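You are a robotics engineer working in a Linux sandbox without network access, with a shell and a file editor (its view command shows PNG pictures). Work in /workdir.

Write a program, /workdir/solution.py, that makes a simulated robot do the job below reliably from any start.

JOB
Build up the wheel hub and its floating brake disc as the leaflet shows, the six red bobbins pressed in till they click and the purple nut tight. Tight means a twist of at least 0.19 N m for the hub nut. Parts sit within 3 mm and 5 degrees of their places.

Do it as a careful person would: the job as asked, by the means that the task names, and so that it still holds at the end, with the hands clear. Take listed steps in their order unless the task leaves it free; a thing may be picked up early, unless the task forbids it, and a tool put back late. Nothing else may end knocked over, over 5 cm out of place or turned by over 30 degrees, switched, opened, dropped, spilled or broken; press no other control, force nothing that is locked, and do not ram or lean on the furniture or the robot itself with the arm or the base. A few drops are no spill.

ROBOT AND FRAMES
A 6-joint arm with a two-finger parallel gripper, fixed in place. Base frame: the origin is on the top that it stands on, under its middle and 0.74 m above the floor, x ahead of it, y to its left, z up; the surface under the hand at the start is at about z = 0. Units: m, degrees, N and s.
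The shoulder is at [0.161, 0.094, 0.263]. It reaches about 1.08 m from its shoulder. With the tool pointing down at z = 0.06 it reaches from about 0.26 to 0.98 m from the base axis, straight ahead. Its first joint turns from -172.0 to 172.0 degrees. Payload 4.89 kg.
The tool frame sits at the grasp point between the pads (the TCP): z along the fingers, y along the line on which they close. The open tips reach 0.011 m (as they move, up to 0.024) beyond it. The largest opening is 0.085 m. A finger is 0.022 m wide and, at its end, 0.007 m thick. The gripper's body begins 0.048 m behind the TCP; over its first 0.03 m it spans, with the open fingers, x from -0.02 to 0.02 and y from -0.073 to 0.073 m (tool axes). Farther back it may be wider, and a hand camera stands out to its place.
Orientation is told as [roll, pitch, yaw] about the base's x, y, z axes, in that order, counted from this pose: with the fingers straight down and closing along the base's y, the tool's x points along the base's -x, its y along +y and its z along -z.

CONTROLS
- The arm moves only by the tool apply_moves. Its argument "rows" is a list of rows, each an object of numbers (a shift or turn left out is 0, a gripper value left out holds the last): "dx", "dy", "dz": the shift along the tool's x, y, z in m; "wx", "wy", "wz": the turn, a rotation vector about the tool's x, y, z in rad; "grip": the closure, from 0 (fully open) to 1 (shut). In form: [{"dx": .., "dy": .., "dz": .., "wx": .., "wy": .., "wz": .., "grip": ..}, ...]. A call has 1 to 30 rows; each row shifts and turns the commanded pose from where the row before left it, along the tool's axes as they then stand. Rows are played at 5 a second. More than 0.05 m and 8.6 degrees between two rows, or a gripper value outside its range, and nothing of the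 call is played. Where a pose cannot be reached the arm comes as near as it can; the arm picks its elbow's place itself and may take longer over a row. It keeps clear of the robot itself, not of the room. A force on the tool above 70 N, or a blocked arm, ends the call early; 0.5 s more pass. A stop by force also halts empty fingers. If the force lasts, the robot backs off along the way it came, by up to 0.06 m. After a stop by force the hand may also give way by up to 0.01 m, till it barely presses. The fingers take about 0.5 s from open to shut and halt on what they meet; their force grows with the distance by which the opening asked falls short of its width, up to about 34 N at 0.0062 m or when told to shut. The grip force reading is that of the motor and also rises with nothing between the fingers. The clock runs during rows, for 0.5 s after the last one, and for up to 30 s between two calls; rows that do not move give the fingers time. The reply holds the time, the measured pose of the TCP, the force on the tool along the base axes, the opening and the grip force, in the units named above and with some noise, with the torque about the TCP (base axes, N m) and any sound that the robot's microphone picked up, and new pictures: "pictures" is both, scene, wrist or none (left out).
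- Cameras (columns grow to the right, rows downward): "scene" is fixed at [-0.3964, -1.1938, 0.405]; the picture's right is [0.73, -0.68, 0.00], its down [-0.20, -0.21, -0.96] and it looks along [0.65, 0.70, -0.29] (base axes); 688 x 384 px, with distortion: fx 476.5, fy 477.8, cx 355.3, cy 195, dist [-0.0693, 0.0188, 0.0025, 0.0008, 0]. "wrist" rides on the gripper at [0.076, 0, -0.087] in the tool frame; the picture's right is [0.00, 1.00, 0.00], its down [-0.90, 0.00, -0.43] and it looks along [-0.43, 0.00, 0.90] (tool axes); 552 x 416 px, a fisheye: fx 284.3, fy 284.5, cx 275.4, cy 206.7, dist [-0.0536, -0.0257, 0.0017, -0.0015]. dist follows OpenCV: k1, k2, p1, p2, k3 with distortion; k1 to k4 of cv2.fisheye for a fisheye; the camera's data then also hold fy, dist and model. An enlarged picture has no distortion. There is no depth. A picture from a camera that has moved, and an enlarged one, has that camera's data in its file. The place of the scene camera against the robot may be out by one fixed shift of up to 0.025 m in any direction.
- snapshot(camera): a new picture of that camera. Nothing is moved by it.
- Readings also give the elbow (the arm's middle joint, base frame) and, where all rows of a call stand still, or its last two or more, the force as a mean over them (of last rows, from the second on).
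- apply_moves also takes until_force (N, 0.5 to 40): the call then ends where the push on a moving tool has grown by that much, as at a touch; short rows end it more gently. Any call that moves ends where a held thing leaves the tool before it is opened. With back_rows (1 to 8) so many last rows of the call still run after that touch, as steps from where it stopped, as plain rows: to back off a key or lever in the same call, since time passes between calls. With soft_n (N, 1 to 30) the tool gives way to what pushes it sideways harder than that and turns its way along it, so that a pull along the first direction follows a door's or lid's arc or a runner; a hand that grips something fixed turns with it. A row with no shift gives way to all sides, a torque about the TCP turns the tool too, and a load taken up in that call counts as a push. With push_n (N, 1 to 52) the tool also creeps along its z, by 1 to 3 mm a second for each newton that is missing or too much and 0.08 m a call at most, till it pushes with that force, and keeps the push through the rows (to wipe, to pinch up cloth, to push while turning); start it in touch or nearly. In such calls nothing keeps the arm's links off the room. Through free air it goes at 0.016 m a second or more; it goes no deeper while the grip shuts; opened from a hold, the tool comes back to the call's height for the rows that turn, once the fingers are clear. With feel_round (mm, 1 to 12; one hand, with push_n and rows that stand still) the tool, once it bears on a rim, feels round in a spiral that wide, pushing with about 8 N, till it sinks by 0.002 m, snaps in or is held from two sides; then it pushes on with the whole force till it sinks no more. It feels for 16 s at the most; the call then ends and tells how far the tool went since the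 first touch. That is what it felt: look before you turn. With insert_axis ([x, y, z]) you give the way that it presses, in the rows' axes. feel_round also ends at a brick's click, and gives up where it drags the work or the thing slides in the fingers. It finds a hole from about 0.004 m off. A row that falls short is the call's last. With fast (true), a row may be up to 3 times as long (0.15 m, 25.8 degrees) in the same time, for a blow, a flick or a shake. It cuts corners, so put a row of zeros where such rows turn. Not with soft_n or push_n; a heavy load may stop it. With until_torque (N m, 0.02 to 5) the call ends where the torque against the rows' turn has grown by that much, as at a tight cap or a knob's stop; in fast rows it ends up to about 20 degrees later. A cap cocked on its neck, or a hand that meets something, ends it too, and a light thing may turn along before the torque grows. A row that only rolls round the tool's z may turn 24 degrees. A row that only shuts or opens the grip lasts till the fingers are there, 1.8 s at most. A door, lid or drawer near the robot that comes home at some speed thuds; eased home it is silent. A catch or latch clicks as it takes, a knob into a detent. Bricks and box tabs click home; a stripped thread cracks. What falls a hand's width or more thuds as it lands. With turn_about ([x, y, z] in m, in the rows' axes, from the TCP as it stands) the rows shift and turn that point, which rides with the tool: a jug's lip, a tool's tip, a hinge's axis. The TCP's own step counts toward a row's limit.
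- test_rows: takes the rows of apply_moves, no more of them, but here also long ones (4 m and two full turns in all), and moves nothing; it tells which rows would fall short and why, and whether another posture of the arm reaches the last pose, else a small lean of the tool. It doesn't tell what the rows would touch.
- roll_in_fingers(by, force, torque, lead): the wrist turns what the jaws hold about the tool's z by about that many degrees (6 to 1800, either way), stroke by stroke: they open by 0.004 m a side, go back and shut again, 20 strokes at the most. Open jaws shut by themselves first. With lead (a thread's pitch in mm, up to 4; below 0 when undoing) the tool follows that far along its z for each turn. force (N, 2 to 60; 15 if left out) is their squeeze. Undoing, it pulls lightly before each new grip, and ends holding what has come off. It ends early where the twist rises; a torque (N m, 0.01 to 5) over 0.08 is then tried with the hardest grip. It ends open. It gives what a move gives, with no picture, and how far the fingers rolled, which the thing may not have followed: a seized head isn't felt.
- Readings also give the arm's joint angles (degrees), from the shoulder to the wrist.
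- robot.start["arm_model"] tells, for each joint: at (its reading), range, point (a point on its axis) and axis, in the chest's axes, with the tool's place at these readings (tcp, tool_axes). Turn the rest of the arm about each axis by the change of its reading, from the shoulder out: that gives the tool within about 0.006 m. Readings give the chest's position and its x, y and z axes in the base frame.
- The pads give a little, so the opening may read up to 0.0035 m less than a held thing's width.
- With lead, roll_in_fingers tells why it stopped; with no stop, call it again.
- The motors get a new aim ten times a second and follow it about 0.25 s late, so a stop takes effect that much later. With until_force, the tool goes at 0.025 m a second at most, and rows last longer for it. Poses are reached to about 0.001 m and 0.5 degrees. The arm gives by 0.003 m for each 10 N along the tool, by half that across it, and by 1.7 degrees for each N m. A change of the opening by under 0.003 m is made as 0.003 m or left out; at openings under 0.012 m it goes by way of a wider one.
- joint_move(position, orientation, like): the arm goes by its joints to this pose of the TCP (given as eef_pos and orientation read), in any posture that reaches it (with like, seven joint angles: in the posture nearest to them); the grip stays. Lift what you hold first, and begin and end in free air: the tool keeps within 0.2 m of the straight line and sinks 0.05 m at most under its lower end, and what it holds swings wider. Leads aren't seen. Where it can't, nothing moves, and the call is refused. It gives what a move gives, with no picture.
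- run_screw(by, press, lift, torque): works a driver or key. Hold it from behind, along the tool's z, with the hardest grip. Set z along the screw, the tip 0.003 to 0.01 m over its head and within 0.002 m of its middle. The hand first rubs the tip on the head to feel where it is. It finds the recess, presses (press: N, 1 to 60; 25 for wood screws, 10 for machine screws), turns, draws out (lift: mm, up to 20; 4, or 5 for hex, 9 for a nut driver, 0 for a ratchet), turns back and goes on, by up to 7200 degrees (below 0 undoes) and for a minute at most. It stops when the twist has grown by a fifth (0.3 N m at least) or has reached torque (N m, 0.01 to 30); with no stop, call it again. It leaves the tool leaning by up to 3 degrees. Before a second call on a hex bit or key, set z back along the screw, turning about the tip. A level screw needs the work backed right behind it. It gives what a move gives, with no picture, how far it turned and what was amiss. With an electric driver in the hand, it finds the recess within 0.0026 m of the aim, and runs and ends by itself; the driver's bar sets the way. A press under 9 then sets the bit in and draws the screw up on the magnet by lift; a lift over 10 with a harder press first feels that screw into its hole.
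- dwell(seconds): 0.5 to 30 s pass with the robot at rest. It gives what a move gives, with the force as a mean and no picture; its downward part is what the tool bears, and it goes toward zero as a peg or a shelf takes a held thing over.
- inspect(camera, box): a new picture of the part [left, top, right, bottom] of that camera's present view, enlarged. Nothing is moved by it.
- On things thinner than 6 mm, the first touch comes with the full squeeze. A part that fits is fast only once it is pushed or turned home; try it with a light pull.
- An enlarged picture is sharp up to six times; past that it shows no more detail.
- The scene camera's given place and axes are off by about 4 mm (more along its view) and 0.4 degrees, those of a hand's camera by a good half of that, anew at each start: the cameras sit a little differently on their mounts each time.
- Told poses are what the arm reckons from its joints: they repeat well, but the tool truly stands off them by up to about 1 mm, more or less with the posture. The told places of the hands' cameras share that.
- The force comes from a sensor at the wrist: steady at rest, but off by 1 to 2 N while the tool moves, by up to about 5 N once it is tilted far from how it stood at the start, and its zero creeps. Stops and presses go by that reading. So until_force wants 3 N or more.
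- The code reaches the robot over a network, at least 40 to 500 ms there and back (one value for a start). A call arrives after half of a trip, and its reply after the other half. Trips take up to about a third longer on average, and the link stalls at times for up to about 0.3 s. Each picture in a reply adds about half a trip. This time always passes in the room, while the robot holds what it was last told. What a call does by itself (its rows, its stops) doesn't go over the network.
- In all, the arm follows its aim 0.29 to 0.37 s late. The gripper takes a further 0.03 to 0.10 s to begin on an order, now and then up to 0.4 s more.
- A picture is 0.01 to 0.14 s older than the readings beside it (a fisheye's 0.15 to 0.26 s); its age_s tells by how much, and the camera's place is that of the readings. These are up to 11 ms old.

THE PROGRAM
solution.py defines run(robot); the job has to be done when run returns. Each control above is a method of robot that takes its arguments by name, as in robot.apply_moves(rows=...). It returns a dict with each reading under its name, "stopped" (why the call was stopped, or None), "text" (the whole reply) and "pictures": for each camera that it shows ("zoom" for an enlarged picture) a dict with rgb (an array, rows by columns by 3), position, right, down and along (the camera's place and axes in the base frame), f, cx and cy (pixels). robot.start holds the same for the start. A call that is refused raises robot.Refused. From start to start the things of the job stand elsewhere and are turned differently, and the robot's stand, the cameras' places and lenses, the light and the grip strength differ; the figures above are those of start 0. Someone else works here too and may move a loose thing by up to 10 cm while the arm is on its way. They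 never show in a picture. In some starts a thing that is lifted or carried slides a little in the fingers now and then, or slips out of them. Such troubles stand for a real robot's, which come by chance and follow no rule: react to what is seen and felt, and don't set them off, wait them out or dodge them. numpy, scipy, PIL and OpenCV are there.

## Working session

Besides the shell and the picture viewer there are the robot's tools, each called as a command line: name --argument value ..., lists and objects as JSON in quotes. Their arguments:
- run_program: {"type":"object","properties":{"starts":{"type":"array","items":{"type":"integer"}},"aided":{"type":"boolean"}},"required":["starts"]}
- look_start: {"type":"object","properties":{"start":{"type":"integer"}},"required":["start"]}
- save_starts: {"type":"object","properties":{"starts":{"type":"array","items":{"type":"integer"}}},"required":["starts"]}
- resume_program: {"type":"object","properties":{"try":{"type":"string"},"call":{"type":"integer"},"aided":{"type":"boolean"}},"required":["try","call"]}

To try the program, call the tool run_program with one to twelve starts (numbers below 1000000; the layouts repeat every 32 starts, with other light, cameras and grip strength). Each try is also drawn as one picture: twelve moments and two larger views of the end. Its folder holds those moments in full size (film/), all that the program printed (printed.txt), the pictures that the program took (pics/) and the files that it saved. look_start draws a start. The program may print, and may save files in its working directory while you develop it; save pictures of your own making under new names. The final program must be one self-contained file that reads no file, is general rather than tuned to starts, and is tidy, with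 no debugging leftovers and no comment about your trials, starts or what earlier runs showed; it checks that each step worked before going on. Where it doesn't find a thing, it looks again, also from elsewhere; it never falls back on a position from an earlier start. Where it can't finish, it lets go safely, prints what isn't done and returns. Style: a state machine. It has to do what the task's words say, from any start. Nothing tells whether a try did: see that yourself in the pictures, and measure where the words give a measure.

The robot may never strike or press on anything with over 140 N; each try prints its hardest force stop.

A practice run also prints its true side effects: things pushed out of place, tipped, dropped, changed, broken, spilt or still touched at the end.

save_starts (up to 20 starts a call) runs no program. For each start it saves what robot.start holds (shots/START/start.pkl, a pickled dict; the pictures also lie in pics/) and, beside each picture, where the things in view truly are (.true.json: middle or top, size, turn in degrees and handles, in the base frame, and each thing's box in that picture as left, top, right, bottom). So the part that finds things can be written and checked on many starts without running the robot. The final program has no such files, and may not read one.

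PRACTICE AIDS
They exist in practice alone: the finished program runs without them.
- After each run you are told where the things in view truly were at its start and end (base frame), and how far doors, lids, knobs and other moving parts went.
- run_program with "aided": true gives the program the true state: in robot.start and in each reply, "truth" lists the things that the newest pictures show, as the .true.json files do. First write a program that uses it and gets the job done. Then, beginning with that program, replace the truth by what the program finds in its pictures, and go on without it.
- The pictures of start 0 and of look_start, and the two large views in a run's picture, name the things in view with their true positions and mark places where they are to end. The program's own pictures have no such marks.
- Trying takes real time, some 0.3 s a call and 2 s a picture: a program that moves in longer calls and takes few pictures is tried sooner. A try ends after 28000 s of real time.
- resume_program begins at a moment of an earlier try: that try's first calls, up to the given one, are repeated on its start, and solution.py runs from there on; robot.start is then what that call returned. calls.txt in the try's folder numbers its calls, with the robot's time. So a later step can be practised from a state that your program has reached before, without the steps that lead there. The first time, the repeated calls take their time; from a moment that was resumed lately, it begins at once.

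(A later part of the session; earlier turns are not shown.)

```bash
cd /workdir && wc -l my/src/* && cat my/src/a_geometry.py my/src/b_shapes.py my/src/c_robot.py
```

```text
  116 my/src/a_geometry.py
  183 my/src/b_shapes.py
  102 my/src/c_robot.py
  322 my/src/d_vision.py
  138 my/src/e_find.py
  350 my/src/g_plan.py
  120 my/src/h_arm.py
  408 my/src/i_assembly.py
 1739 total
"""Builds up a front wheel hub with a floating brake disc, in the order that its leaflet gives.

The program is a state machine (class Assembly). It rests on three layers: finding things in
pictures, planning round what has been found, and guarded motion. Units are m, N and degrees.
"""
import heapq
import itertools
import math
from collections import Counter
from dataclasses import dataclass, field
from functools import cached_property, lru_cache

import cv2
import numpy as np
from scipy.optimize import least_squares
from scipy.spatial.transform import Rotation

# ---------------------------------------------------------------------------------------------
# Poses
# ---------------------------------------------------------------------------------------------

MM = 0.001
X, Y, Z = np.eye(3)
FINGERS_DOWN = np.diag([-1.0, 1.0, -1.0])


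def unit(v):
    return v / np.maximum(np.linalg.norm(v, axis=-1, keepdims=True), 1e-12)


def turn(axis, degrees):
    return cv2.Rodrigues(np.asarray(axis, float) * np.radians(degrees))[0]


def heading(v):
    return np.degrees(np.arctan2(v[1], v[0]))


def bearing_to(degrees):
    """The level unit vector with this heading."""
    return np.array([np.cos(np.radians(degrees)), np.sin(np.radians(degrees)), 0.0])


def wrap(degrees, period=360.0):
    return (degrees + period / 2) % period - period / 2


def angle_between(a, b):
    return np.degrees(np.arccos(np.clip(unit(a) @ unit(b), -1, 1)))


def swing(a, b):
    """The shortest rotation that takes direction a to direction b."""
    axis = np.cross(a, b)
    return turn(unit(axis) if np.linalg.norm(axis) > 1e-9 else X, angle_between(a, b))


def level_distance(a, b):
    return float(np.hypot(a[0] - b[0], a[1] - b[1]))


def tool_axes(yaw, lean=0.0):
    """Fingers down, turned by yaw and leaning about their closing line (camera up if lean > 0)."""
    return turn(Z, yaw) @ turn(Y, lean) @ FINGERS_DOWN


class Pose:
    """A place p and axes R. a @ b chains two poses; pose(points) carries points out of the frame."""

    def __init__(self, p=(0, 0, 0), R=np.eye(3)):
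        self.p, self.R = np.array(p, float), R

    def __matmul__(self, other):
        return Pose(self(other.p), self.R @ other.R)

    def __call__(self, points):
        return np.asarray(points) @ self.R.T + self.p

    def inverse(self):
        return Pose(-self.p @ self.R, self.R.T)

    def shifted(self, step):
        return Pose(self.p + step, self.R)

    def spun(self, degrees):
        return Pose(self.p, self.R @ turn(Z, degrees))

    def rotation_to(self, other):
        return Rotation.from_matrix(self.R.T @ other.R).as_rotvec()

    def angle_to(self, other):
        return np.degrees(np.linalg.norm(self.rotation_to(other)))

    def distance_to(self, other):
        return float(np.linalg.norm(other.p - self.p))

    def toward(self, other, share):
        return Pose(self.p + share * (other.p - self.p), self.R @ cv2.Rodrigues(share * self.rotation_to(other))[0])

    @property
    def axis(self):
        return self.R[:, 2]

    @property
    def tilt(self):
        return angle_between(self.axis, Z)

    @property
    def yaw(self):
        return heading(self.R[:, 1]) - 90


def flat_pose(p, yaw=0.0):
    return Pose(p, turn(Z, yaw))


# ---------------------------------------------------------------------------------------------
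# Shapes: solids to keep clear of, and outlines to fit to pictures (sizes given in mm)
# ---------------------------------------------------------------------------------------------


class Solid:
    """A box, or a tube round the z axis, in the frame of its pose."""

    def __init__(self, low, high, bore=None, pose=Pose()):
        self.low, self.high, self.bore, self.pose = low, high, bore, pose
        self.middle, self.half = (low + high) / 2, (high - low) / 2
        self.centre = pose(self.middle)
        self.reach = np.linalg.norm(self.half if bore is None else self.half[1:])

    def at(self, pose):
        return Solid(self.low, self.high, self.bore, pose @ self.pose)

    def distance(self, points):
        """How far points lie outside of it; negative inside."""
        q = (points - self.centre) @ self.pose.R
        if self.bore is None:
            d = np.abs(q) - self.half
        else:
            r = np.hypot(q[..., 0], q[..., 1])
            radial = np.maximum(r - self.half[0], self.bore - r) if self.bore else r - self.half[0]
            d = np.stack([radial, np.abs(q[..., 2]) - self.half[2]], -1)
        return np.sqrt((np.maximum(d, 0) ** 2).sum(-1)) + np.minimum(d.max(-1), 0)

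    def skin(self, step):
        """Points on its surface, about step apart."""
        def spread(a, b):
            return np.linspace(a, b, max(2, int(np.ceil((b - a) / step)) + 1))

        if self.bore is None:
            grid = np.array(list(itertools.product(*map(spread, self.low, self.high))))
            return self.pose(grid[(np.isclose(grid, self.low) | np.isclose(grid, self.high)).any(1)])
        rings = []
        for r, z in itertools.product(spread(self.bore, self.half[0]), spread(self.low[2], self.high[2])):
            if r in (self.bore, self.half[0]) or z in (self.low[2], self.high[2]):
                a = spread(0, 2 * np.pi * r)[:-1] / max(r, 1e-9)
                rings.append(np.c_[r * np.cos(a), r * np.sin(a), 0 * a + z] + self.middle * [1, 1, 0])
        return self.pose(np.vstack(rings))


def box(x, y, z, pose=Pose()):
    low, high = np.array([x, y, z], float).T * MM
    return Solid(low, high, pose=pose)


def tube(bore, radius, z, centre=(0, 0)):
    x, y = centre[:2]
    return Solid(np.array([x - radius, y - radius, z[0]]) * MM, np.array([x + radius, y + radius, z[1]]) * MM, bore * MM)


def spokes(x, y, z):
    return [box(x, y, z, flat_pose(0 * Z, a)) for a in range(0, 360, 60)]


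def placed(solids, pose):
    return [solid.at(pose) for solid in solids]


def distance_to_any(solids, points, enough=0.03):
    """How far each point lies from the nearest solid, up to a distance that is enough."""
    low, high = points.reshape(-1, 3).min(0), points.reshape(-1, 3).max(0)
    middle, reach = (low + high) / 2, math.dist(low, high) / 2 + enough
    gaps = np.full(points.shape[:-1], enough)
    for solid in solids:
        if math.dist(solid.centre, middle) < solid.reach + reach and solid.distance(middle) < reach:
            gaps = np.minimum(gaps, solid.distance(points))
    return gaps


# An outline is an array with one row per edge point: its place, then the edge's direction there.

def circle(radius, z, centre=(0, 0), count=40, arc=(0, 360)):
    a = np.radians(np.linspace(*arc, count, endpoint=False))
    points = np.c_[centre[0] + radius * np.cos(a), centre[1] + radius * np.sin(a), 0 * a + z]
    return np.c_[points * MM, -np.sin(a), np.cos(a), 0 * a]


def polyline(corners, count):
    corners = np.array(corners, float) * MM
    share = (np.arange(count)[:, None] + 1) / (count + 1)
    return np.vstack([np.c_[a + share * (b - a), np.tile(unit(b - a), (count, 1))]
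                      for a, b in zip(corners, corners[1:])])


def rectangle(x, y, z, count):
    return polyline([(x[i], y[j], z) for i, j in ((0, 0), (1, 0), (1, 1), (0, 1), (0, 0))], count)


def repeated(outline, times):
    return np.vstack([moved_outline(outline, flat_pose(0 * Z, 360 * k / times)) for k in range(times)])


def moved_outline(outline, pose):
    return np.hstack([pose(outline[:, :3]), outline[:, 3:] @ pose.R.T])


def teeth(count, root, tip, z):
    corners = [(-0.14, tip), (0.14, tip), (0.36, root), (0.64, root), (0.86, tip)]
    return repeated(polyline([bearing_to(a * 360 / count) * r + Z * z for a, r in corners], 1), count)


@dataclass(eq=False)
class Shape:
    """A kind of thing, with its origin in the middle of its underside."""
    name: str
    solids: list
    round_edges: np.ndarray = None      # edges that look the same however the thing is turned
    other_edges: np.ndarray = None
    period: float = 0                   # the turn that takes it into itself; 0 if it is round
    width: float = 0                    # across the place where the fingers take it
    tip_level: float = 0                # how far down the fingertips go there

    @cached_property
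    def outline(self):
        return np.vstack([e for e in (self.round_edges, self.other_edges) if e is not None])

    @cached_property
    def radius(self):
        return max(np.abs([*s.low[:2], *s.high[:2]]).max() for s in self.solids)

    @cached_property
    def height(self):
        return max(s.high[2] for s in self.solids)

    @cached_property
    def skin(self):
        return np.vstack([s.skin(min(self.radius / 3, 9 * MM)) for s in self.solids])


def ring_shape(name, bore, radius, height, rims, other_edges=None, period=0):
    edges = np.vstack([circle(r, z) for r, z in rims])
    return Shape(name, [tube(bore, radius, (0, height))], edges, other_edges, period, 2 * radius * MM, height / 4 * MM)


HOLE_CIRCLE = 63 * MM
CARRIER = Shape(
    "carrier", [tube(17.8, 27, (0, 19)), tube(26, 51.5, (0, 9))] + spokes((50, 72.5), (-10.5, 10.5), (0, 5)),
    np.vstack([circle(26.2, 19), circle(18.5, 19), circle(51, 9, count=60)]),
    np.vstack([repeated(circle(5.2, 5, (63, 0), 14), 6), repeated(circle(4.5, 9, (0, 39), 20), 3)]),
    period=120, width=54 * MM, tip_level=11 * MM)
DISC = Shape(
    "brake disc", [tube(74, 100, (0, 4))] + spokes((52, 75), (-10, 10), (0, 4)),
    circle(100, 4, count=90),
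    repeated(np.vstack([circle(5.15, 4, (63, 0), 12), circle(74, 4, count=6, arc=(15, 51)),
                        polyline([(73, -12.3, 4), (52, -7, 4), (52, 7, 4), (73, 12.3, 4)], 3)]), 6),
    period=60, width=26 * MM, tip_level=-11.5 * MM)
BOBBIN_RIMS = [np.vstack([circle(r, z) for r, z in rims]) for rims in
               ([(8.5, 9.9), (8.5, 18.85), (7.55, 20)], [(4.8, 1.35), (3.6, 0), (4.8, 10)])]      # of its head and of its stem
BOBBIN = Shape("bobbin", [tube(0, 8.5, (10, 18.9)), tube(0, 7.5, (18, 20)), tube(0, 4.8, (1.3, 10)), tube(0, 3.6, (0, 2))],
               np.vstack([BOBBIN_RIMS[0], BOBBIN_RIMS[1][:40]]), width=17 * MM, tip_level=12 * MM)
BOBBIN_HEAD = np.array([0, 0, 15 * MM])
TOOTHED_RING = ring_shape("toothed ring", 17.8, 29, 9, [(17.8, 9), (17.8, 0.3)], teeth(20, 26, 29, 9), period=18)
BEARING = ring_shape("bearing", 17.8, 27.5, 10, [(17.9, 8.8), (20.4, 9.1), (25.1, 8.9), (27.5, 9), (17.8, 0.6), (27.5, 0.5)])
SPACER = ring_shape("spacer", 17.8, 22, 15, [(17.8, 14.3), (22, 14.3), (17.8, 1), (22, 1)])
NUT = ring_shape("nut", 16.55, 25, 12, [(16.55, 12), (16.55, 0.3)], teeth(12, 23.5, 25, 12), period=30)

HOLE = Shape("hole", [], circle(5.15, 0))

# The hub jig's x axis points away from its label, toward the leaflet.
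SPINDLE_TOP = 110.5 * MM
STUDS = Shape("studs", [tube(0, 4, (36, 48.5), 39 * bearing_to(a)) for a in (0, 120, 240)], None,
              repeated(circle(2.5, 48.5, (39, 0), 10), 3), period=120)
HUB = Shape(
    "hub jig",
    [tube(0, 17.5, (36, 110.5)), tube(0, 48, (0, 36)), tube(0, 53, (0, 16)), box((-75, 70), (-70, 70), (0, 8))]
    + [tube(0, 7, (8, 15), corner) for corner in itertools.product((-62, 58), (-58, 58))],
    np.vstack([circle(48, 36, count=70), circle(11, 110.5)]),
    np.vstack([rectangle((-75, 70), (-70, 70), 8, 20), rectangle((-72.5, -59.5), (-30, 30), 8.2, 8)]))
WALL = box((360, 500), (-1200, 1200), (0, 1500))
BOARD = Shape("bobbin board", [box((-20, 20), (-135, 135), (0, 18))], None, rectangle((-20, 20), (-135, 135), 18, 20))
DISC_REST = Shape("disc rest", [box((-53, -37), (-95, 95), (0, 22)), box((37, 53), (-95, 95), (0, 22)),
                                box((-37, 37), (-10, 10), (0, 14))], None,
                  repeated(rectangle((37, 53), (-95, 95), 22, 24), 2), period=180)
# The leaflet's origin is the middle of its lower edge.
LEAFLET = Shape("leaflet", [box((0, 45), (-210, 210), (0, 306), Pose(R=turn(Y, 30))), box((60, 195), (-210, 210), (0, 110)),
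                            box((120, 170), (-210, 210), (0, 230))], None,
                polyline([(153, -210, 265), (0, -210, 0), (0, 210, 0), (153, 210, 265), (153, -210, 265)], 30))


# ---------------------------------------------------------------------------------------------
# The robot's own body
# ---------------------------------------------------------------------------------------------

BASE_AXIS = np.array([0.060, 0.0, 0.263])
UPPER_ARM, FOREARM, WRIST_OFFSET, WRIST_LINK, TOOL_LENGTH = 0.425, 0.392, 0.134, 0.100, 0.242
POST = np.array([-0.082, -0.173, 0.0])
STAND = [box((-130, 152), (-217, 130), (55, 97)), tube(0, 105, (0, 60)), tube(0, 85, (90, 350), BASE_AXIS / MM),
         tube(0, 42, (90, 1200), POST / MM)]
CAMERA_PLACE, CAMERA_SLANT = np.array([0.076, 0.0, -0.087]), 25.5
WIDE_OPEN = 0.085
PAD_HALF_WIDTH = 11 * MM


def closure(opening):
    """The gripper value that gives this opening."""
    return float(np.interp(opening / MM, [0, 8.3, 17, 25, 30, 42, 54, 64, 72, 85], [1, .9, .8, .7, .65, .5, .36, .25, .15, 0]))


def tip_reach(opening):
    """How far the fingertips reach beyond the TCP at this opening."""
    return np.interp(opening / MM, [0, 25, 44, 54, 65, 75, 85], [24, 23.8, 22, 20.3, 18, 15, 11]) * MM


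@lru_cache(None)
def hand_solids(opening_mm):
    """The fingertips and the rest of the hand, in the tool's frame."""
    w, t = opening_mm / 2, tip_reach(opening_mm * MM) / MM
    tip = [box((-11, 11), (w, w + 7), (t - 37.5, t)), box((-7.5, 7.5), (w + 7, w + 13.5), (t - 40, t - 6.5))]
    links = [box((-19.5, 19.5), (w + 5, w + 16), (t - 56, t - 38)), box((-14, 14), (w + 16, w + 32), (t - 56, t - 38)),
             box((-19.5, 19.5), (min(w + 5, 30), w / 2 + 48), (-66, t - 56)), box((-14, 14), (30, 70), (-92, -66))]
    other_side = flat_pose(0 * Z, 180)
    body = [box((-20, 20), (-36, 36), (-80, -48)), tube(0, 38, (-200, -80)), box((-53, -31), (-17, 17), (-118, -82)),
            box((60, 96), (-17, 17), (-116, -80)), box((30, 70), (-15, 15), (-135, -105))]
    return tip + placed(tip, other_side), links + placed(links, other_side) + body


@lru_cache(None)
def hand_skin(opening_mm):
    """Points on the fingertips, points on the rest of the hand, and the extra room that those get."""
    tips, rest = hand_solids(opening_mm)
    fine, coarse = np.vstack([s.skin(5.5 * MM) for s in tips]), np.vstack([s.skin(16 * MM) for s in rest])
    return fine, coarse, np.where(coarse[:, 2] > -0.07, 1 * MM, 5 * MM)


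@dataclass
class Posture:
    """What a tool pose asks of the arm."""
    strain: float           # 0 where the arm is at ease, 1 and more where it cannot go
    yaw: float              # the tool's yaw, counted on through the last joint's range
    balls: np.ndarray       # the arm's links, as rows of x, y, z and radius


def posture(tool):
    """Closed-form inverse kinematics with the elbow up."""
    wrist = tool.p - TOOL_LENGTH * tool.axis
    out = level_distance(wrist, BASE_AXIS)
    if out < WRIST_OFFSET + 0.02:
        return Posture(9, 0, np.array([[*wrist, 0.062]]))
    swivel = heading(wrist - BASE_AXIS) - np.degrees(np.arcsin(WRIST_OFFSET / out))
    ahead, side = bearing_to(swivel), bearing_to(swivel + 90)
    back = unit(np.cross(side, tool.axis))
    knuckle = wrist + WRIST_LINK * back - WRIST_OFFSET * side
    x, z = (knuckle - BASE_AXIS) @ ahead, knuckle[2] - BASE_AXIS[2]
    cosine = (x * x + z * z - UPPER_ARM ** 2 - FOREARM ** 2) / (2 * UPPER_ARM * FOREARM)
    bend = np.arccos(np.clip(cosine, -1, 1))
    shoulder = np.arctan2(x, z) - np.arctan2(FOREARM * np.sin(bend), UPPER_ARM + FOREARM * np.cos(bend))
    pitch = wrap(np.degrees(shoulder + bend + np.arctan2(-back[2], -back @ ahead)) - 100) + 100
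    roll = np.degrees(np.arctan2(-back @ tool.R[:, 1], back @ tool.R[:, 0]))
    elbow = BASE_AXIS + UPPER_ARM * (np.sin(shoulder) * ahead + np.cos(shoulder) * Z)
    forearm = np.linspace(elbow, knuckle, 9)
    from_post = np.hypot(*(forearm - POST)[:, :2].T).min()
    strain = max(0, (cosine - 0.8) / 0.17, (np.degrees(bend) - 142) / 15.5, (abs(roll) - 145) / 25, (abs(swivel) - 145) / 20,
                 (abs(pitch - 103) - 140) / 20, (abs(angle_between(side, tool.axis) - 90) - 45) / 25,
                 (0.12 - from_post) / 0.035)
    balls = np.vstack([np.c_[forearm[3:], np.full(6, 0.05)], np.c_[np.linspace(knuckle, wrist + WRIST_LINK * back, 3), np.full(3, 0.062)],
                       [[*wrist, 0.062], [*(wrist + 0.05 * tool.axis), 0.05]]])
    return Posture(strain, swivel - roll + wrap(tool.yaw - swivel + roll), balls)


def glide(start, end, shares):
    """Poses on the way between two tool poses, turning the way that the last joint allows."""
    spin = posture(end).yaw - posture(start).yaw
    unspun = Pose(end.p, turn(Z, -spin) @ end.R)
    poses = [start.toward(unspun, share) for share in shares]
    return [Pose(pose.p, turn(Z, spin * share) @ pose.R) for pose, share in zip(poses, shares)]


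def steps_between(start, end, shift, degrees):
    """How many steps of at most this shift and turn lead from one tool pose to another."""
    angle = abs(posture(end).yaw - posture(start).yaw) + angle_between(start.axis, end.axis)
    return max(1, math.ceil(max(start.distance_to(end) / shift, angle / degrees)))


def traced(path, shift, degrees):
    """The poses along a path of tool poses, in steps of at most this shift and turn."""
    poses = [path[0]]
    for start, end in zip(path, path[1:]):
        poses += glide(start, end, np.linspace(0, 1, 1 + steps_between(start, end, shift, degrees))[1:])
    return poses
```

```bash
cd /workdir && cat my/src/d_vision.py my/src/e_find.py
```

```text
# ---------------------------------------------------------------------------------------------
# Pictures
# ---------------------------------------------------------------------------------------------


def sample(image, uv):
    """Interpolated values of an image at an array of pixel places."""
    flat = uv.reshape(-1, 2).astype(np.float32)
    grid = np.resize(flat, (-(-len(flat) // 1024), 1024, 2))
    values = cv2.remap(image, grid, None, cv2.INTER_LINEAR, borderMode=cv2.BORDER_REPLICATE)
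    return values.reshape(-1, *image.shape[2:])[:len(flat)].reshape(uv.shape[:-1] + image.shape[2:])


def in_sight(eye, points, solids):
    steps = np.geomspace(1.2 * MM, 0.16, 26)[:, None, None]
    return distance_to_any(solids, points + steps * unit(eye - points), 1 * MM).min(0) > -0.25 * MM


class View:
    """A picture with its camera. mount, a shift and a turn in the tool's axes, corrects the hand's camera."""

    def __init__(self, picture, tool=None, opening=WIDE_OPEN, mount=None):
        self.rgb, self.mount, self.tool, self.opening = picture["rgb"], mount, tool, opening
        self.told = Pose(picture["position"], np.array([picture["right"], picture["down"], picture["along"]]).T)
        self.focal = np.array([picture["f"], picture.get("fy", picture["f"])])
        self.centre = np.array([picture["cx"], picture["cy"]])
        self.model, self.dist = picture.get("model"), picture.get("dist")

    @property
    def camera(self):
        if self.tool is None:
            return self.told
        shift, spin = self.mount.reshape(2, 3) @ self.tool.R.T
        return Pose(self.told.p + shift, cv2.Rodrigues(spin)[0] @ self.told.R)

    def project(self, points):
        q = self.camera.inverse()(points)
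        xy = q[..., :2] / np.maximum(q[..., 2:], 1e-3)
        r2 = (xy ** 2).sum(-1, keepdims=True)
        if self.model == "fisheye":
            r = np.sqrt(r2) + 1e-12
            a = np.arctan(r)
            xy = xy * a / r * np.polyval([*self.dist[::-1], 1], np.minimum(a, 1.2) ** 2)
        elif self.model:
            xy = xy * np.polyval([self.dist[1], self.dist[0], 1], np.minimum(r2, 1))
        return xy * self.focal + self.centre

    def rays(self, uv):
        xy = ((np.atleast_2d(uv) - self.centre) / self.focal)[None]
        if self.model:
            undistort = cv2.fisheye.undistortPoints if self.model == "fisheye" else cv2.undistortPoints
            xy = undistort(xy, np.eye(3), np.array(self.dist, float)).reshape(1, -1, 2)
        return unit(np.c_[xy[0], np.ones(xy.shape[1])]) @ self.camera.R.T

    def on_level(self, uv, z):
        """Where the rays through these pixels meet the level z."""
        eye, rays = self.camera.p, self.rays(uv)
        return eye + rays * (z - eye[2]) / np.minimum(rays[:, 2:], -1e-3)

    def pixels_per_metre(self, point):
        return self.focal[0] / np.linalg.norm(point - self.camera.p)

    def cover(self, solids, grow=0):
        """The mask of the pixels that these solids take up."""
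        mask = np.zeros(self.rgb.shape[:2], np.uint8)
        to_camera = self.camera.inverse()
        for solid in solids:
            points = solid.skin(max(solid.reach / 3, 3 * MM))
            points = points[unit(to_camera(points))[:, 2] > 0.3]
            if len(points) > 2:
                hull = cv2.convexHull(np.clip(self.project(points), -4000, 4000).round().astype(np.int32))
                cv2.fillConvexPoly(mask, hull, 1)
        return cv2.dilate(mask, np.ones((2 * grow + 1,) * 2, np.uint8)) > 0

    @cached_property
    def usable(self):
        """1 where the picture shows the room; 0 at its rim, on the hand and in the shade of the pads."""
        mask = np.zeros(self.rgb.shape[:2], bool)
        mask[3:-3, 3:-3] = True
        if self.model == "fisheye":
            v, u = np.indices(mask.shape)
            mask &= np.hypot(u - self.centre[0], v - self.centre[1]) < 0.97 * self.centre[0]
        if self.tool is not None:
            tips, rest = hand_solids(round(self.opening / MM))
            shade = hand_solids(round(max(self.opening / MM - 5, 0)))[0]
            ahead = [solid for solid in tips + shade + rest if solid.low[0] < 0.02]
            mask &= ~self.cover(placed(ahead, self.tool), grow=3)
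        return mask.astype(np.float32)

    @cached_property
    def tones(self):
        """The picture with its dark tones lifted, for finding edges."""
        return cv2.GaussianBlur(16 * np.sqrt(self.rgb.astype(np.float32) + 4), (0, 0), 0.9)

    @cached_property
    def colours(self):
        """Per pixel the logs of red / green, of blue / green and of the brightness."""
        log = np.log(cv2.GaussianBlur(self.rgb.astype(np.float32), (0, 0), 0.8) + 6)
        return np.dstack([log[..., 0] - log[..., 1], log[..., 2] - log[..., 1], log.mean(2)])

    @cached_property
    def hues(self):
        """The colours against that of the table top, which takes out the light and the colour cast."""
        pixels = self.colours[::3, ::3].reshape(-1, 3)
        table = np.array([0.26, -0.33, 4.7])
        for width in (0.2, 0.1, 0.07):
            alike = (np.linalg.norm(pixels[:, :2] - table[:2], axis=1) < width) & (pixels[:, 2] > 3.6)
            if alike.mean() > 0.03:
                table = np.median(pixels[alike], axis=0)
        return (self.colours - table).astype(np.float32)

    def sees(self, points, solids=()):
        """Which points lie in the picture with nothing in front of them."""
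        seen = sample(self.usable, self.project(points)) > 0.99
        return seen & in_sight(self.camera.p, points, solids) if solids else seen

    def normals(self, outline):
        """The pixel places of an outline, and the directions across it in the picture."""
        uv = self.project(outline[:, :3])
        along = unit(self.project(outline[:, :3] + 1e-4 * outline[:, 3:]) - uv)
        return uv, along[:, ::-1] * [1, -1]

    def edge_strength(self, uv, across, blur):
        """From 0 to 1, how clearly an edge runs through each place, square to the given direction."""
        soft = cv2.GaussianBlur(self.tones, (0, 0), blur)
        gx, gy = (sample(cv2.Sobel(soft, -1, *order) * (blur + 1) / 8, uv) for order in ((1, 0), (0, 1)))
        nx, ny = across[..., :1], across[..., 1:]
        step = np.linalg.norm(gx * nx + gy * ny, axis=-1) - np.linalg.norm(gy * nx - gx * ny, axis=-1)
        return np.tanh(step / 16)

    def nearest_edges(self, uv, across, window):
        """The offsets, in pixels, to the best edge within a window, and whether there is one."""
        steps = np.arange(-window - 1, window + 1.25, 0.5)
        profile = sample(self.tones, uv[:, None] + steps[:, None] * across[:, None])
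        slope, steps = np.linalg.norm(profile[:, 2:] - profile[:, :-2], axis=2), steps[1:-1]
        before, here, after = slope[:, :-2], slope[:, 1:-1], slope[:, 2:]
        merit = here * (here >= before) * (here >= after) * np.exp(-0.5 * (steps[1:-1] / window) ** 2)
        best = np.arange(len(uv)), merit.argmax(1)
        a, b, c = before[best], here[best], after[best]
        return steps[1:-1][best[1]] + 0.25 * (a - c) / np.minimum(a - 2 * b + c, -1e-6), merit[best] > 3.5


# ---------------------------------------------------------------------------------------------
# Fitting shapes to pictures
# ---------------------------------------------------------------------------------------------

ON_A_LEVEL = np.array([50 * MM, 50 * MM, 0, 0, 0, 30])      # how far x, y, z and three turns may be off
ANY_WAY = np.array([50 * MM, 50 * MM, 20 * MM, 15, 15, 30])
GOOD_FIT, SURE_FIT = 0.5, 0.62                              # shares of an outline that lie on edges
MOUNT_PLAY = np.array([2 * MM] * 3 + [np.radians(0.25)] * 3)


def nudged(pose, change, axes):
    return Pose(pose.p + axes @ change[:3], cv2.Rodrigues(axes @ np.radians(change[3:]))[0] @ pose.R)


def outline_scores(views, outline, poses, blur, solids=()):
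    """For each pose, how well the outline lies on edges."""
    total, count = np.zeros(len(poses)), np.zeros(len(poses))
    for view in views:
        edges = np.vstack([moved_outline(outline, pose) for pose in poses])
        uv, across = view.normals(edges)
        seen = view.sees(edges[:, :3], solids).reshape(len(poses), -1)
        strength = view.edge_strength(uv, across, max(0.6, blur * view.pixels_per_metre(poses[0].p)))
        total += (strength.reshape(seen.shape) * seen).sum(1)
        count += seen.sum(1)
    return total / np.maximum(count, 0.5 * count.max() + 1)


def showing(views, outline, shape, pose, solids):
    """The part of a shape's outline that is not hidden in all views."""
    seen = np.any([view.sees(pose(outline[:, :3]), placed(shape.solids, pose) + list(solids)) for view in views], axis=0)
    return outline[seen] if seen.sum() > 8 else outline


def search_shape(views, shape, pose, span, solids=(), any_turn=True):
    """The pose within span of the given one, along its own plane, whose outline lies best on edges."""
    def best(outline, poses, blur):
        return poses[np.argmax(outline_scores(views, showing(views, outline, shape, pose, solids), poses, blur))]

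    outline = shape.round_edges if any_turn and shape.round_edges is not None else shape.outline
    while span > 1.2 * MM:
        steps = np.linspace(-span, span, 17)
        pose = best(outline, [pose @ Pose((x, y, 0)) for x in steps for y in steps], span / 12)
        span /= 5
    if any_turn and shape.period:
        turns = np.arange(0, shape.period, np.degrees(0.8 * MM / shape.radius)) - shape.period / 2
        pose = best(shape.other_edges, [pose.spun(a) for a in turns], 0.6 * MM)
    return pose


def search_leaning(views, shape, near, heights, solids):
    """A few guesses at the pose of a part that may lean on something, bred from the best of many random ones."""
    random, outline = np.random.default_rng(0), showing(views, shape.round_edges, shape, near, solids)[::2]
    span, blur = 12 * MM + shape.radius / 8, 0.8 * MM + shape.radius / 30
    spread = np.array([span, span, np.ptp(heights) / 2, 28, 28, 0])
    middle = Pose([*near.p[:2], np.mean(heights)])
    families = [[nudged(middle, change * spread, np.eye(3)) for change in random.uniform(-1, 1, (1500, 6))] for _ in range(4)]
    for shrink in (0.16, 0.12, 0.09, 0.06, 0.04, 0.025):
        for index, poses in enumerate(families):
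            poses = [pose for pose in poses if pose.p[2] - shape.radius * np.hypot(*pose.axis[:2]) > heights[0] - 4 * MM] or poses
            scores = outline_scores(views, outline, poses, max(0.5 * MM, blur * shrink / 0.16))
            best = [poses[k] for k in np.argsort(-scores)[:20]]
            families[index] = best + [nudged(pose, change * spread, np.eye(3))
                                      for pose in best for change in random.normal(0, shrink, (20, 6))]
    return [poses[0] for poses in families]


def fit_shape(views, shape, pose, play, solids=(), windows=(2.5, 1.5, 0.9, 0.6), axes=np.eye(3), mount=None):
    """Draws an outline onto the edges in the views. Gives its pose and the share of it that is met.

    play is told along the given axes. If the views' common mount is given, that is adjusted too.
    """
    spread = np.r_[play, MOUNT_PLAY * (mount is not None)]
    free, values, share = spread > 0, np.zeros(12), 0.0

    def apply(x):
        values[free] = x * spread[free]
        if mount is not None:
            mount[:] = values[6:]
        return nudged(pose, values[:6], axes)

    def misses(x):
        now = apply(x)
        gaps = [((view.project(now(points)) - target) * across).sum(1) / unit_px for view, points, target, across, unit_px in pairs]
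        return np.concatenate(gaps + [0.5 * x])

    x = np.zeros(free.sum())
    for window in windows:
        now, pairs, seen_count = apply(x), [], 0
        edges = moved_outline(shape.outline, now)
        for view in views:
            scale = view.pixels_per_metre(now.p) * MM
            uv, across = view.normals(edges)
            offset, found = view.nearest_edges(uv, across, max(2.0, window * scale))
            seen = view.sees(edges[:, :3], placed(shape.solids, now) + list(solids))
            seen_count += seen.sum()
            use = seen & found
            pairs.append((view, shape.outline[use, :3], (uv + offset[:, None] * across)[use], across[use],
                          max(0.6, window * scale / 3)))
        if sum(len(pair[1]) for pair in pairs) < 12:
            return pose, 0.0
        x = least_squares(misses, x, loss="cauchy", max_nfev=12, x_scale="jac").x
        share = (np.abs(misses(x)[:-len(x)]) < 1.5).sum() / max(seen_count, 0.3 * len(shape.outline))
    return apply(x), share


def refit(views, shape, pose, play, solids=(), axes=np.eye(3)):
    """Corrects a pose that is known to a few mm."""
    windows = np.geomspace(max(1.2, 45 * shape.radius), 0.5, 4)
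    return fit_shape(views, shape, search_shape(views, shape, pose, 5 * MM, solids, any_turn=False), play, solids, windows, axes)


COMPASS = circle(1 / MM, 0, count=72)[:, :2]


def red_border(view, near):
    """The pixel places round the red patch that lies nearest to a point, or None."""
    red = (view.colours[..., 0] > 0.68) & (view.colours[..., 0] + 0.6 * view.colours[..., 1] > 0.6)
    red = cv2.morphologyEx(red.astype(np.uint8), cv2.MORPH_OPEN, np.ones((5, 5)))
    scale, centre = view.pixels_per_metre(near), view.project(near)
    patches = [c for c in cv2.findContours(red, cv2.RETR_EXTERNAL, cv2.CHAIN_APPROX_NONE)[0]
               if cv2.contourArea(c) > (7 * MM * scale) ** 2]
    patch = max(patches, key=lambda c: cv2.pointPolygonTest(c, tuple(centre), True), default=None)
    if patch is None or cv2.pointPolygonTest(patch, tuple(centre), True) < -15 * MM * scale:
        return None
    return patch[::max(1, len(patch) // 90), 0].astype(float)


def fit_silhouette(views, borders, head):
    """Draws a bobbin's silhouette onto red borders, starting from a pose of its head."""
    def pose_at(x):
        return nudged(head, np.r_[x * [20 * MM, 20 * MM, 20 * MM, 30, 30], 0], head.R) @ Pose(-BOBBIN_HEAD)

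    def misses(x):
        now, gaps = pose_at(x), []
        for view, border in zip(views, borders):
            extents = [(view.project(now(rims[:, :3])) @ COMPASS.T).max(0) for rims in BOBBIN_RIMS]
            outside = np.min([(border @ COMPASS.T - extent).max(1) for extent in extents], axis=0) + 0.5
            gaps.append(outside / view.pixels_per_metre(now.p) / (0.3 * MM))
        return np.concatenate(gaps + [x])

    x = np.zeros(5)
    for width in (6, 1):
        x = least_squares(misses, x, loss="cauchy", f_scale=width, max_nfev=25, x_scale="jac").x
    return pose_at(x)


def triangulate(views, pixels):
    rays = [view.rays(uv)[0] for view, uv in zip(views, pixels)]
    across = [np.eye(3) - np.outer(ray, ray) for ray in rays]
    return np.linalg.solve(sum(across), sum(a @ view.camera.p for a, view in zip(across, views)))


def bobbin_guesses(views, near):
    """Poses, any way round, in which a bobbin would fill the red patch near a point."""
    borders = [red_border(view, near) for view in views]
    if any(border is None for border in borders):
        return []
    middle = triangulate(views, [border.mean(0) for border in borders])
    starts = [Pose(middle + 2 * MM * axis, swing(Z, axis)) for axis in [Z, -Z] + [bearing_to(a) for a in range(0, 360, 60)]]
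    guesses = [fit_silhouette(views, borders, start) for start in starts]
    return guesses + [Pose(guess(BOBBIN_HEAD), start.R) @ Pose(-BOBBIN_HEAD) for guess, start in zip(guesses[:2], starts)]


def recognise(views, shape, near, heights, solids):
    """The pose of a part, between two heights, from close views of the place where it is thought to be, and how well it fits."""
    def best(guesses, windows):
        fits = [fit_shape(views, shape, guess, ANY_WAY * [1, 1, 1, 1, 1, shape.period > 0], solids, windows) for guess in guesses]
        fits = [(pose, share) for pose, share in fits if pose(shape.skin)[:, 2].min() > heights[0] - 2.5 * MM]
        return max(fits, key=lambda fit: fit[1], default=(near, 0.0))

    if shape is BOBBIN:
        return best(bobbin_guesses(views, near(13 * MM * Z)), (1.2, 0.7, 0.5))
    level = search_shape(views, shape, near, 12 * MM, solids)
    pose, share = best([level], (2.5, 1.5, 0.9, 0.6))
    if share > SURE_FIT:
        return pose, share
    leaning = [search_shape(views, shape, guess, 3 * MM, solids) for guess in search_leaning(views, shape, near, heights, solids)]
    return best([level] + leaning, (2.5, 1.5, 0.9, 0.6))


# ---------------------------------------------------------------------------------------------
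# Finding things on the table
# ---------------------------------------------------------------------------------------------


def ramp(value, start, end):
    return np.clip((value - start) / (end - start), 0, 1)


# By kind: how well hues (red, blue, brightness) match it, the radii in mm between which it shows
# that colour, and the least score that counts as a find.
LOOKS = {
    HUB: (lambda r, b, v: ramp(r, -0.08, -0.18) * ramp(b, 0.1, 0.22), 0, 68, 0.45),
    DISC: (lambda r, b, v: ramp(r, -0.05, -0.14) * ramp(b, 0.08, 0.18) * ramp(v, -0.9, -0.6), 76, 98, 0.4),
    CARRIER: (lambda r, b, v: ramp(b, -0.2, -0.45) * ramp(r, 0.4, 0.25), 22, 50, 0.45),
    TOOTHED_RING: (lambda r, b, v: ramp(v, -0.3, -0.7) * ramp(r, 0.3, 0.15) * ramp(b, 0.45, 0.3), 18, 28, 0.45),
    BEARING: (lambda r, b, v: ramp(r + b, 0.08, 0.25) * ramp(b, 0.45, 0.3) * ramp(r, 0.65, 0.5), 19, 26, 0.25),
    SPACER: (lambda r, b, v: ramp(b + 0.6 * r, 0.15, 0.35) * ramp(r, 0.02, -0.08), 16, 23, 0.2),
    NUT: (lambda r, b, v: ramp(b, 0.25, 0.5) * ramp(r, -0.04, 0.05), 16, 25, 0.3),
    BOBBIN: (lambda r, b, v: ramp(r, 0.3, 0.6), 0, 7, 0.3),
}


class TableMap:
    """Views put together as seen from straight above, on a level a little over the table top."""
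    STEP = 2 * MM

    def __init__(self, views, centre, z, hidden_by=(), half=0.76):
        steps = np.arange(-half, half, self.STEP)
        self.points = np.dstack([*np.meshgrid(centre[0] + steps, centre[1] + steps), np.full((len(steps),) * 2, z)])
        total, weights = 0, 1e-12
        for view in views:
            uv, to_eye = view.project(self.points), view.camera.p - self.points
            free = sample(view.usable * ~view.cover(hidden_by, grow=1), uv) > 0.99
            weight = free * (to_eye[..., 2] / np.linalg.norm(to_eye, axis=2) ** 3) ** 3
            total, weights = total + sample(view.hues, uv) * weight[..., None], weights + weight
        self.hues, self.seen = (total / weights[..., None]).astype(np.float32), weights > 0.05

    def table_edge(self):
        """The corners of the table top, as far as it shows."""
        bare = self.seen & (np.abs(self.hues) < [0.1, 0.1, 0.8]).all(2)
        _, labels, stats, _ = cv2.connectedComponentsWithStats(
            cv2.morphologyEx(bare.astype(np.uint8), cv2.MORPH_OPEN, np.ones((13, 13))))
        return cv2.convexHull(self.points[labels == 1 + np.argmax(stats[1:, cv2.CC_STAT_AREA])][:, :2].astype(np.float32))

    def ring_mean(self, values, inner, outer):
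        """The mean over a ring round each place, and the share of that ring that was seen."""
        n = int(outer * MM / self.STEP) + 1
        r = np.hypot(*np.mgrid[-n:n + 1, -n:n + 1]) * self.STEP / MM
        ring = ((r >= inner) & (r <= outer)).astype(np.float32)
        seen = self.seen.astype(np.float32)
        share = cv2.filter2D(seen, -1, ring / ring.sum())
        return cv2.filter2D(values * seen, -1, ring / ring.sum()) / np.maximum(share, 0.3), share

    def find(self, shape, most, allowed=lambda place: True):
        """The places, best first, where something has the colour and size of this kind."""
        colour, inner, outer, least = LOOKS[shape]
        match = colour(*self.hues.transpose(2, 0, 1)).astype(np.float32)
        score, share = self.ring_mean(match, inner, outer)
        edge = shape.radius / MM * (1.4 if shape is HUB else 1) + 6
        score -= self.ring_mean(match, edge, edge + 8)[0]
        if inner:
            score -= 0.7 * self.ring_mean(match, 0, 0.6 * inner)[0]
        score[share < 0.3] = 0
        finds = []
        while len(finds) < most and score.max() > least:
            row, column = np.unravel_index(score.argmax(), score.shape)
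            place = self.points[row, column] * [1, 1, 0]
            if allowed(place):
                finds.append(place)
            cv2.circle(score, (int(column), int(row)), int(1.8 * shape.radius / self.STEP), 0, -1)
        return finds


def best_turn(views, shape, pose, turns, solids=(), blur=2 * MM):
    poses = [pose.spun(a) for a in turns]
    return poses[np.argmax(outline_scores(views, shape.other_edges, poses, blur, solids))]


def spot_carrier(view):
    """Roughly where the gold carrier lies, as the fixed camera shows it, or None."""
    gold = (view.hues[..., 1] < -0.4) & (np.abs(view.hues[..., 0]) < 0.25)
    count, _, stats, middles = cv2.connectedComponentsWithStats(gold.astype(np.uint8))
    return view.on_level(middles[1 + np.argmax(stats[1:, cv2.CC_STAT_AREA])], 0)[0] if count > 1 else None


def find_hub(views, near):
    """The rough pose of the hub jig, or None."""
    offsets = sorted(itertools.product((0, -18 * MM, 18 * MM), repeat=2), key=np.linalg.norm)
    for place, (x, y) in itertools.product(TableMap(views, near, 15 * MM, STAND, half=0.45).find(HUB, 3), offsets):
        pose = search_shape(views, HUB, flat_pose(place + [x, y, 0]), 12 * MM)
        pose = best_turn(views, HUB, pose, np.arange(0, 360, 1.5), placed(HUB.solids[:2], pose), blur=1.2 * MM)
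        pose, share = fit_shape(views, HUB, pose, ON_A_LEVEL, windows=(5, 3, 2))
        if share > 0.57:
            return pose
    return None


def find_furniture(views, shape, near, solids=()):
    """The pose of a large, straight-edged thing that stands near a place, and how well it fits."""
    tries = [search_shape(views, shape, near.spun(a), span, solids, any_turn=False) for a in (-6, 0, 6) for span in (0.05, 0.13)]
    return max((fit_shape(views, shape, pose, ON_A_LEVEL, solids, windows=(9, 5, 3)) for pose in tries), key=lambda fit: fit[1])


def find_disc_rest(views, disc):
    on_table = flat_pose(disc.p - 22 * MM * Z)
    pose = best_turn(views, DISC_REST, on_table, np.arange(0, 180, 2), placed(DISC.solids, disc))
    return fit_shape(views, DISC_REST, pose, ON_A_LEVEL, placed(DISC.solids, disc), windows=(6, 4, 2))


def find_loose_parts(views, bench, wanted):
    """The kinds and poses of loose parts, on the table or on the hub; wanted tells how many of each to look for."""
    screens = STAND + placed(LEAFLET.solids, bench.furniture[LEAFLET]) + placed(HUB.solids[:1], bench.hub)
    low, middle, high = (TableMap(views, bench.hub.p, bench.level + z * MM, screens) for z in (10, 26, 52))
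    if bench.edge is None:
        bench.edge = low.table_edge()
    covered = max([HUB.solids[1].half[0]] + [part.shape.radius for part in bench.fitted()])
    solids, finds = bench.solids(), []
    for shape, count in wanted.items():
        def on_table(place):
            return bench.from_edge(place) > 0 and bench.from_hub(place) > (covered if shape is BOBBIN else 0.05)

        def on_hub(place):
            return bench.from_hub(place) < covered and all(level_distance(place, b.pose.p) > 0.012 for b in bench.fitted(shape))

        places = [(place, 22 * MM if shape is DISC else 0) for place in (middle if shape is DISC else low).find(shape, count + 2, on_table)]
        places += [(place, 41 * MM) for place in high.find(shape, count, on_hub)]
        poses = []
        for place, z in places:
            pose, share = flat_pose(place + (bench.level + z) * Z), 1
            if shape is not BOBBIN:
                pose, share = fit_shape(views, shape, search_shape(views, shape, pose, 8 * MM, solids), ON_A_LEVEL, solids, windows=(3, 2))
            if len(poses) < count and all(level_distance(pose.p, other.p) > 1.7 * shape.radius for other in poses) and share > 0.4:
                poses.append(pose)
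        finds += [(shape, pose) for pose in poses]
    return finds
```

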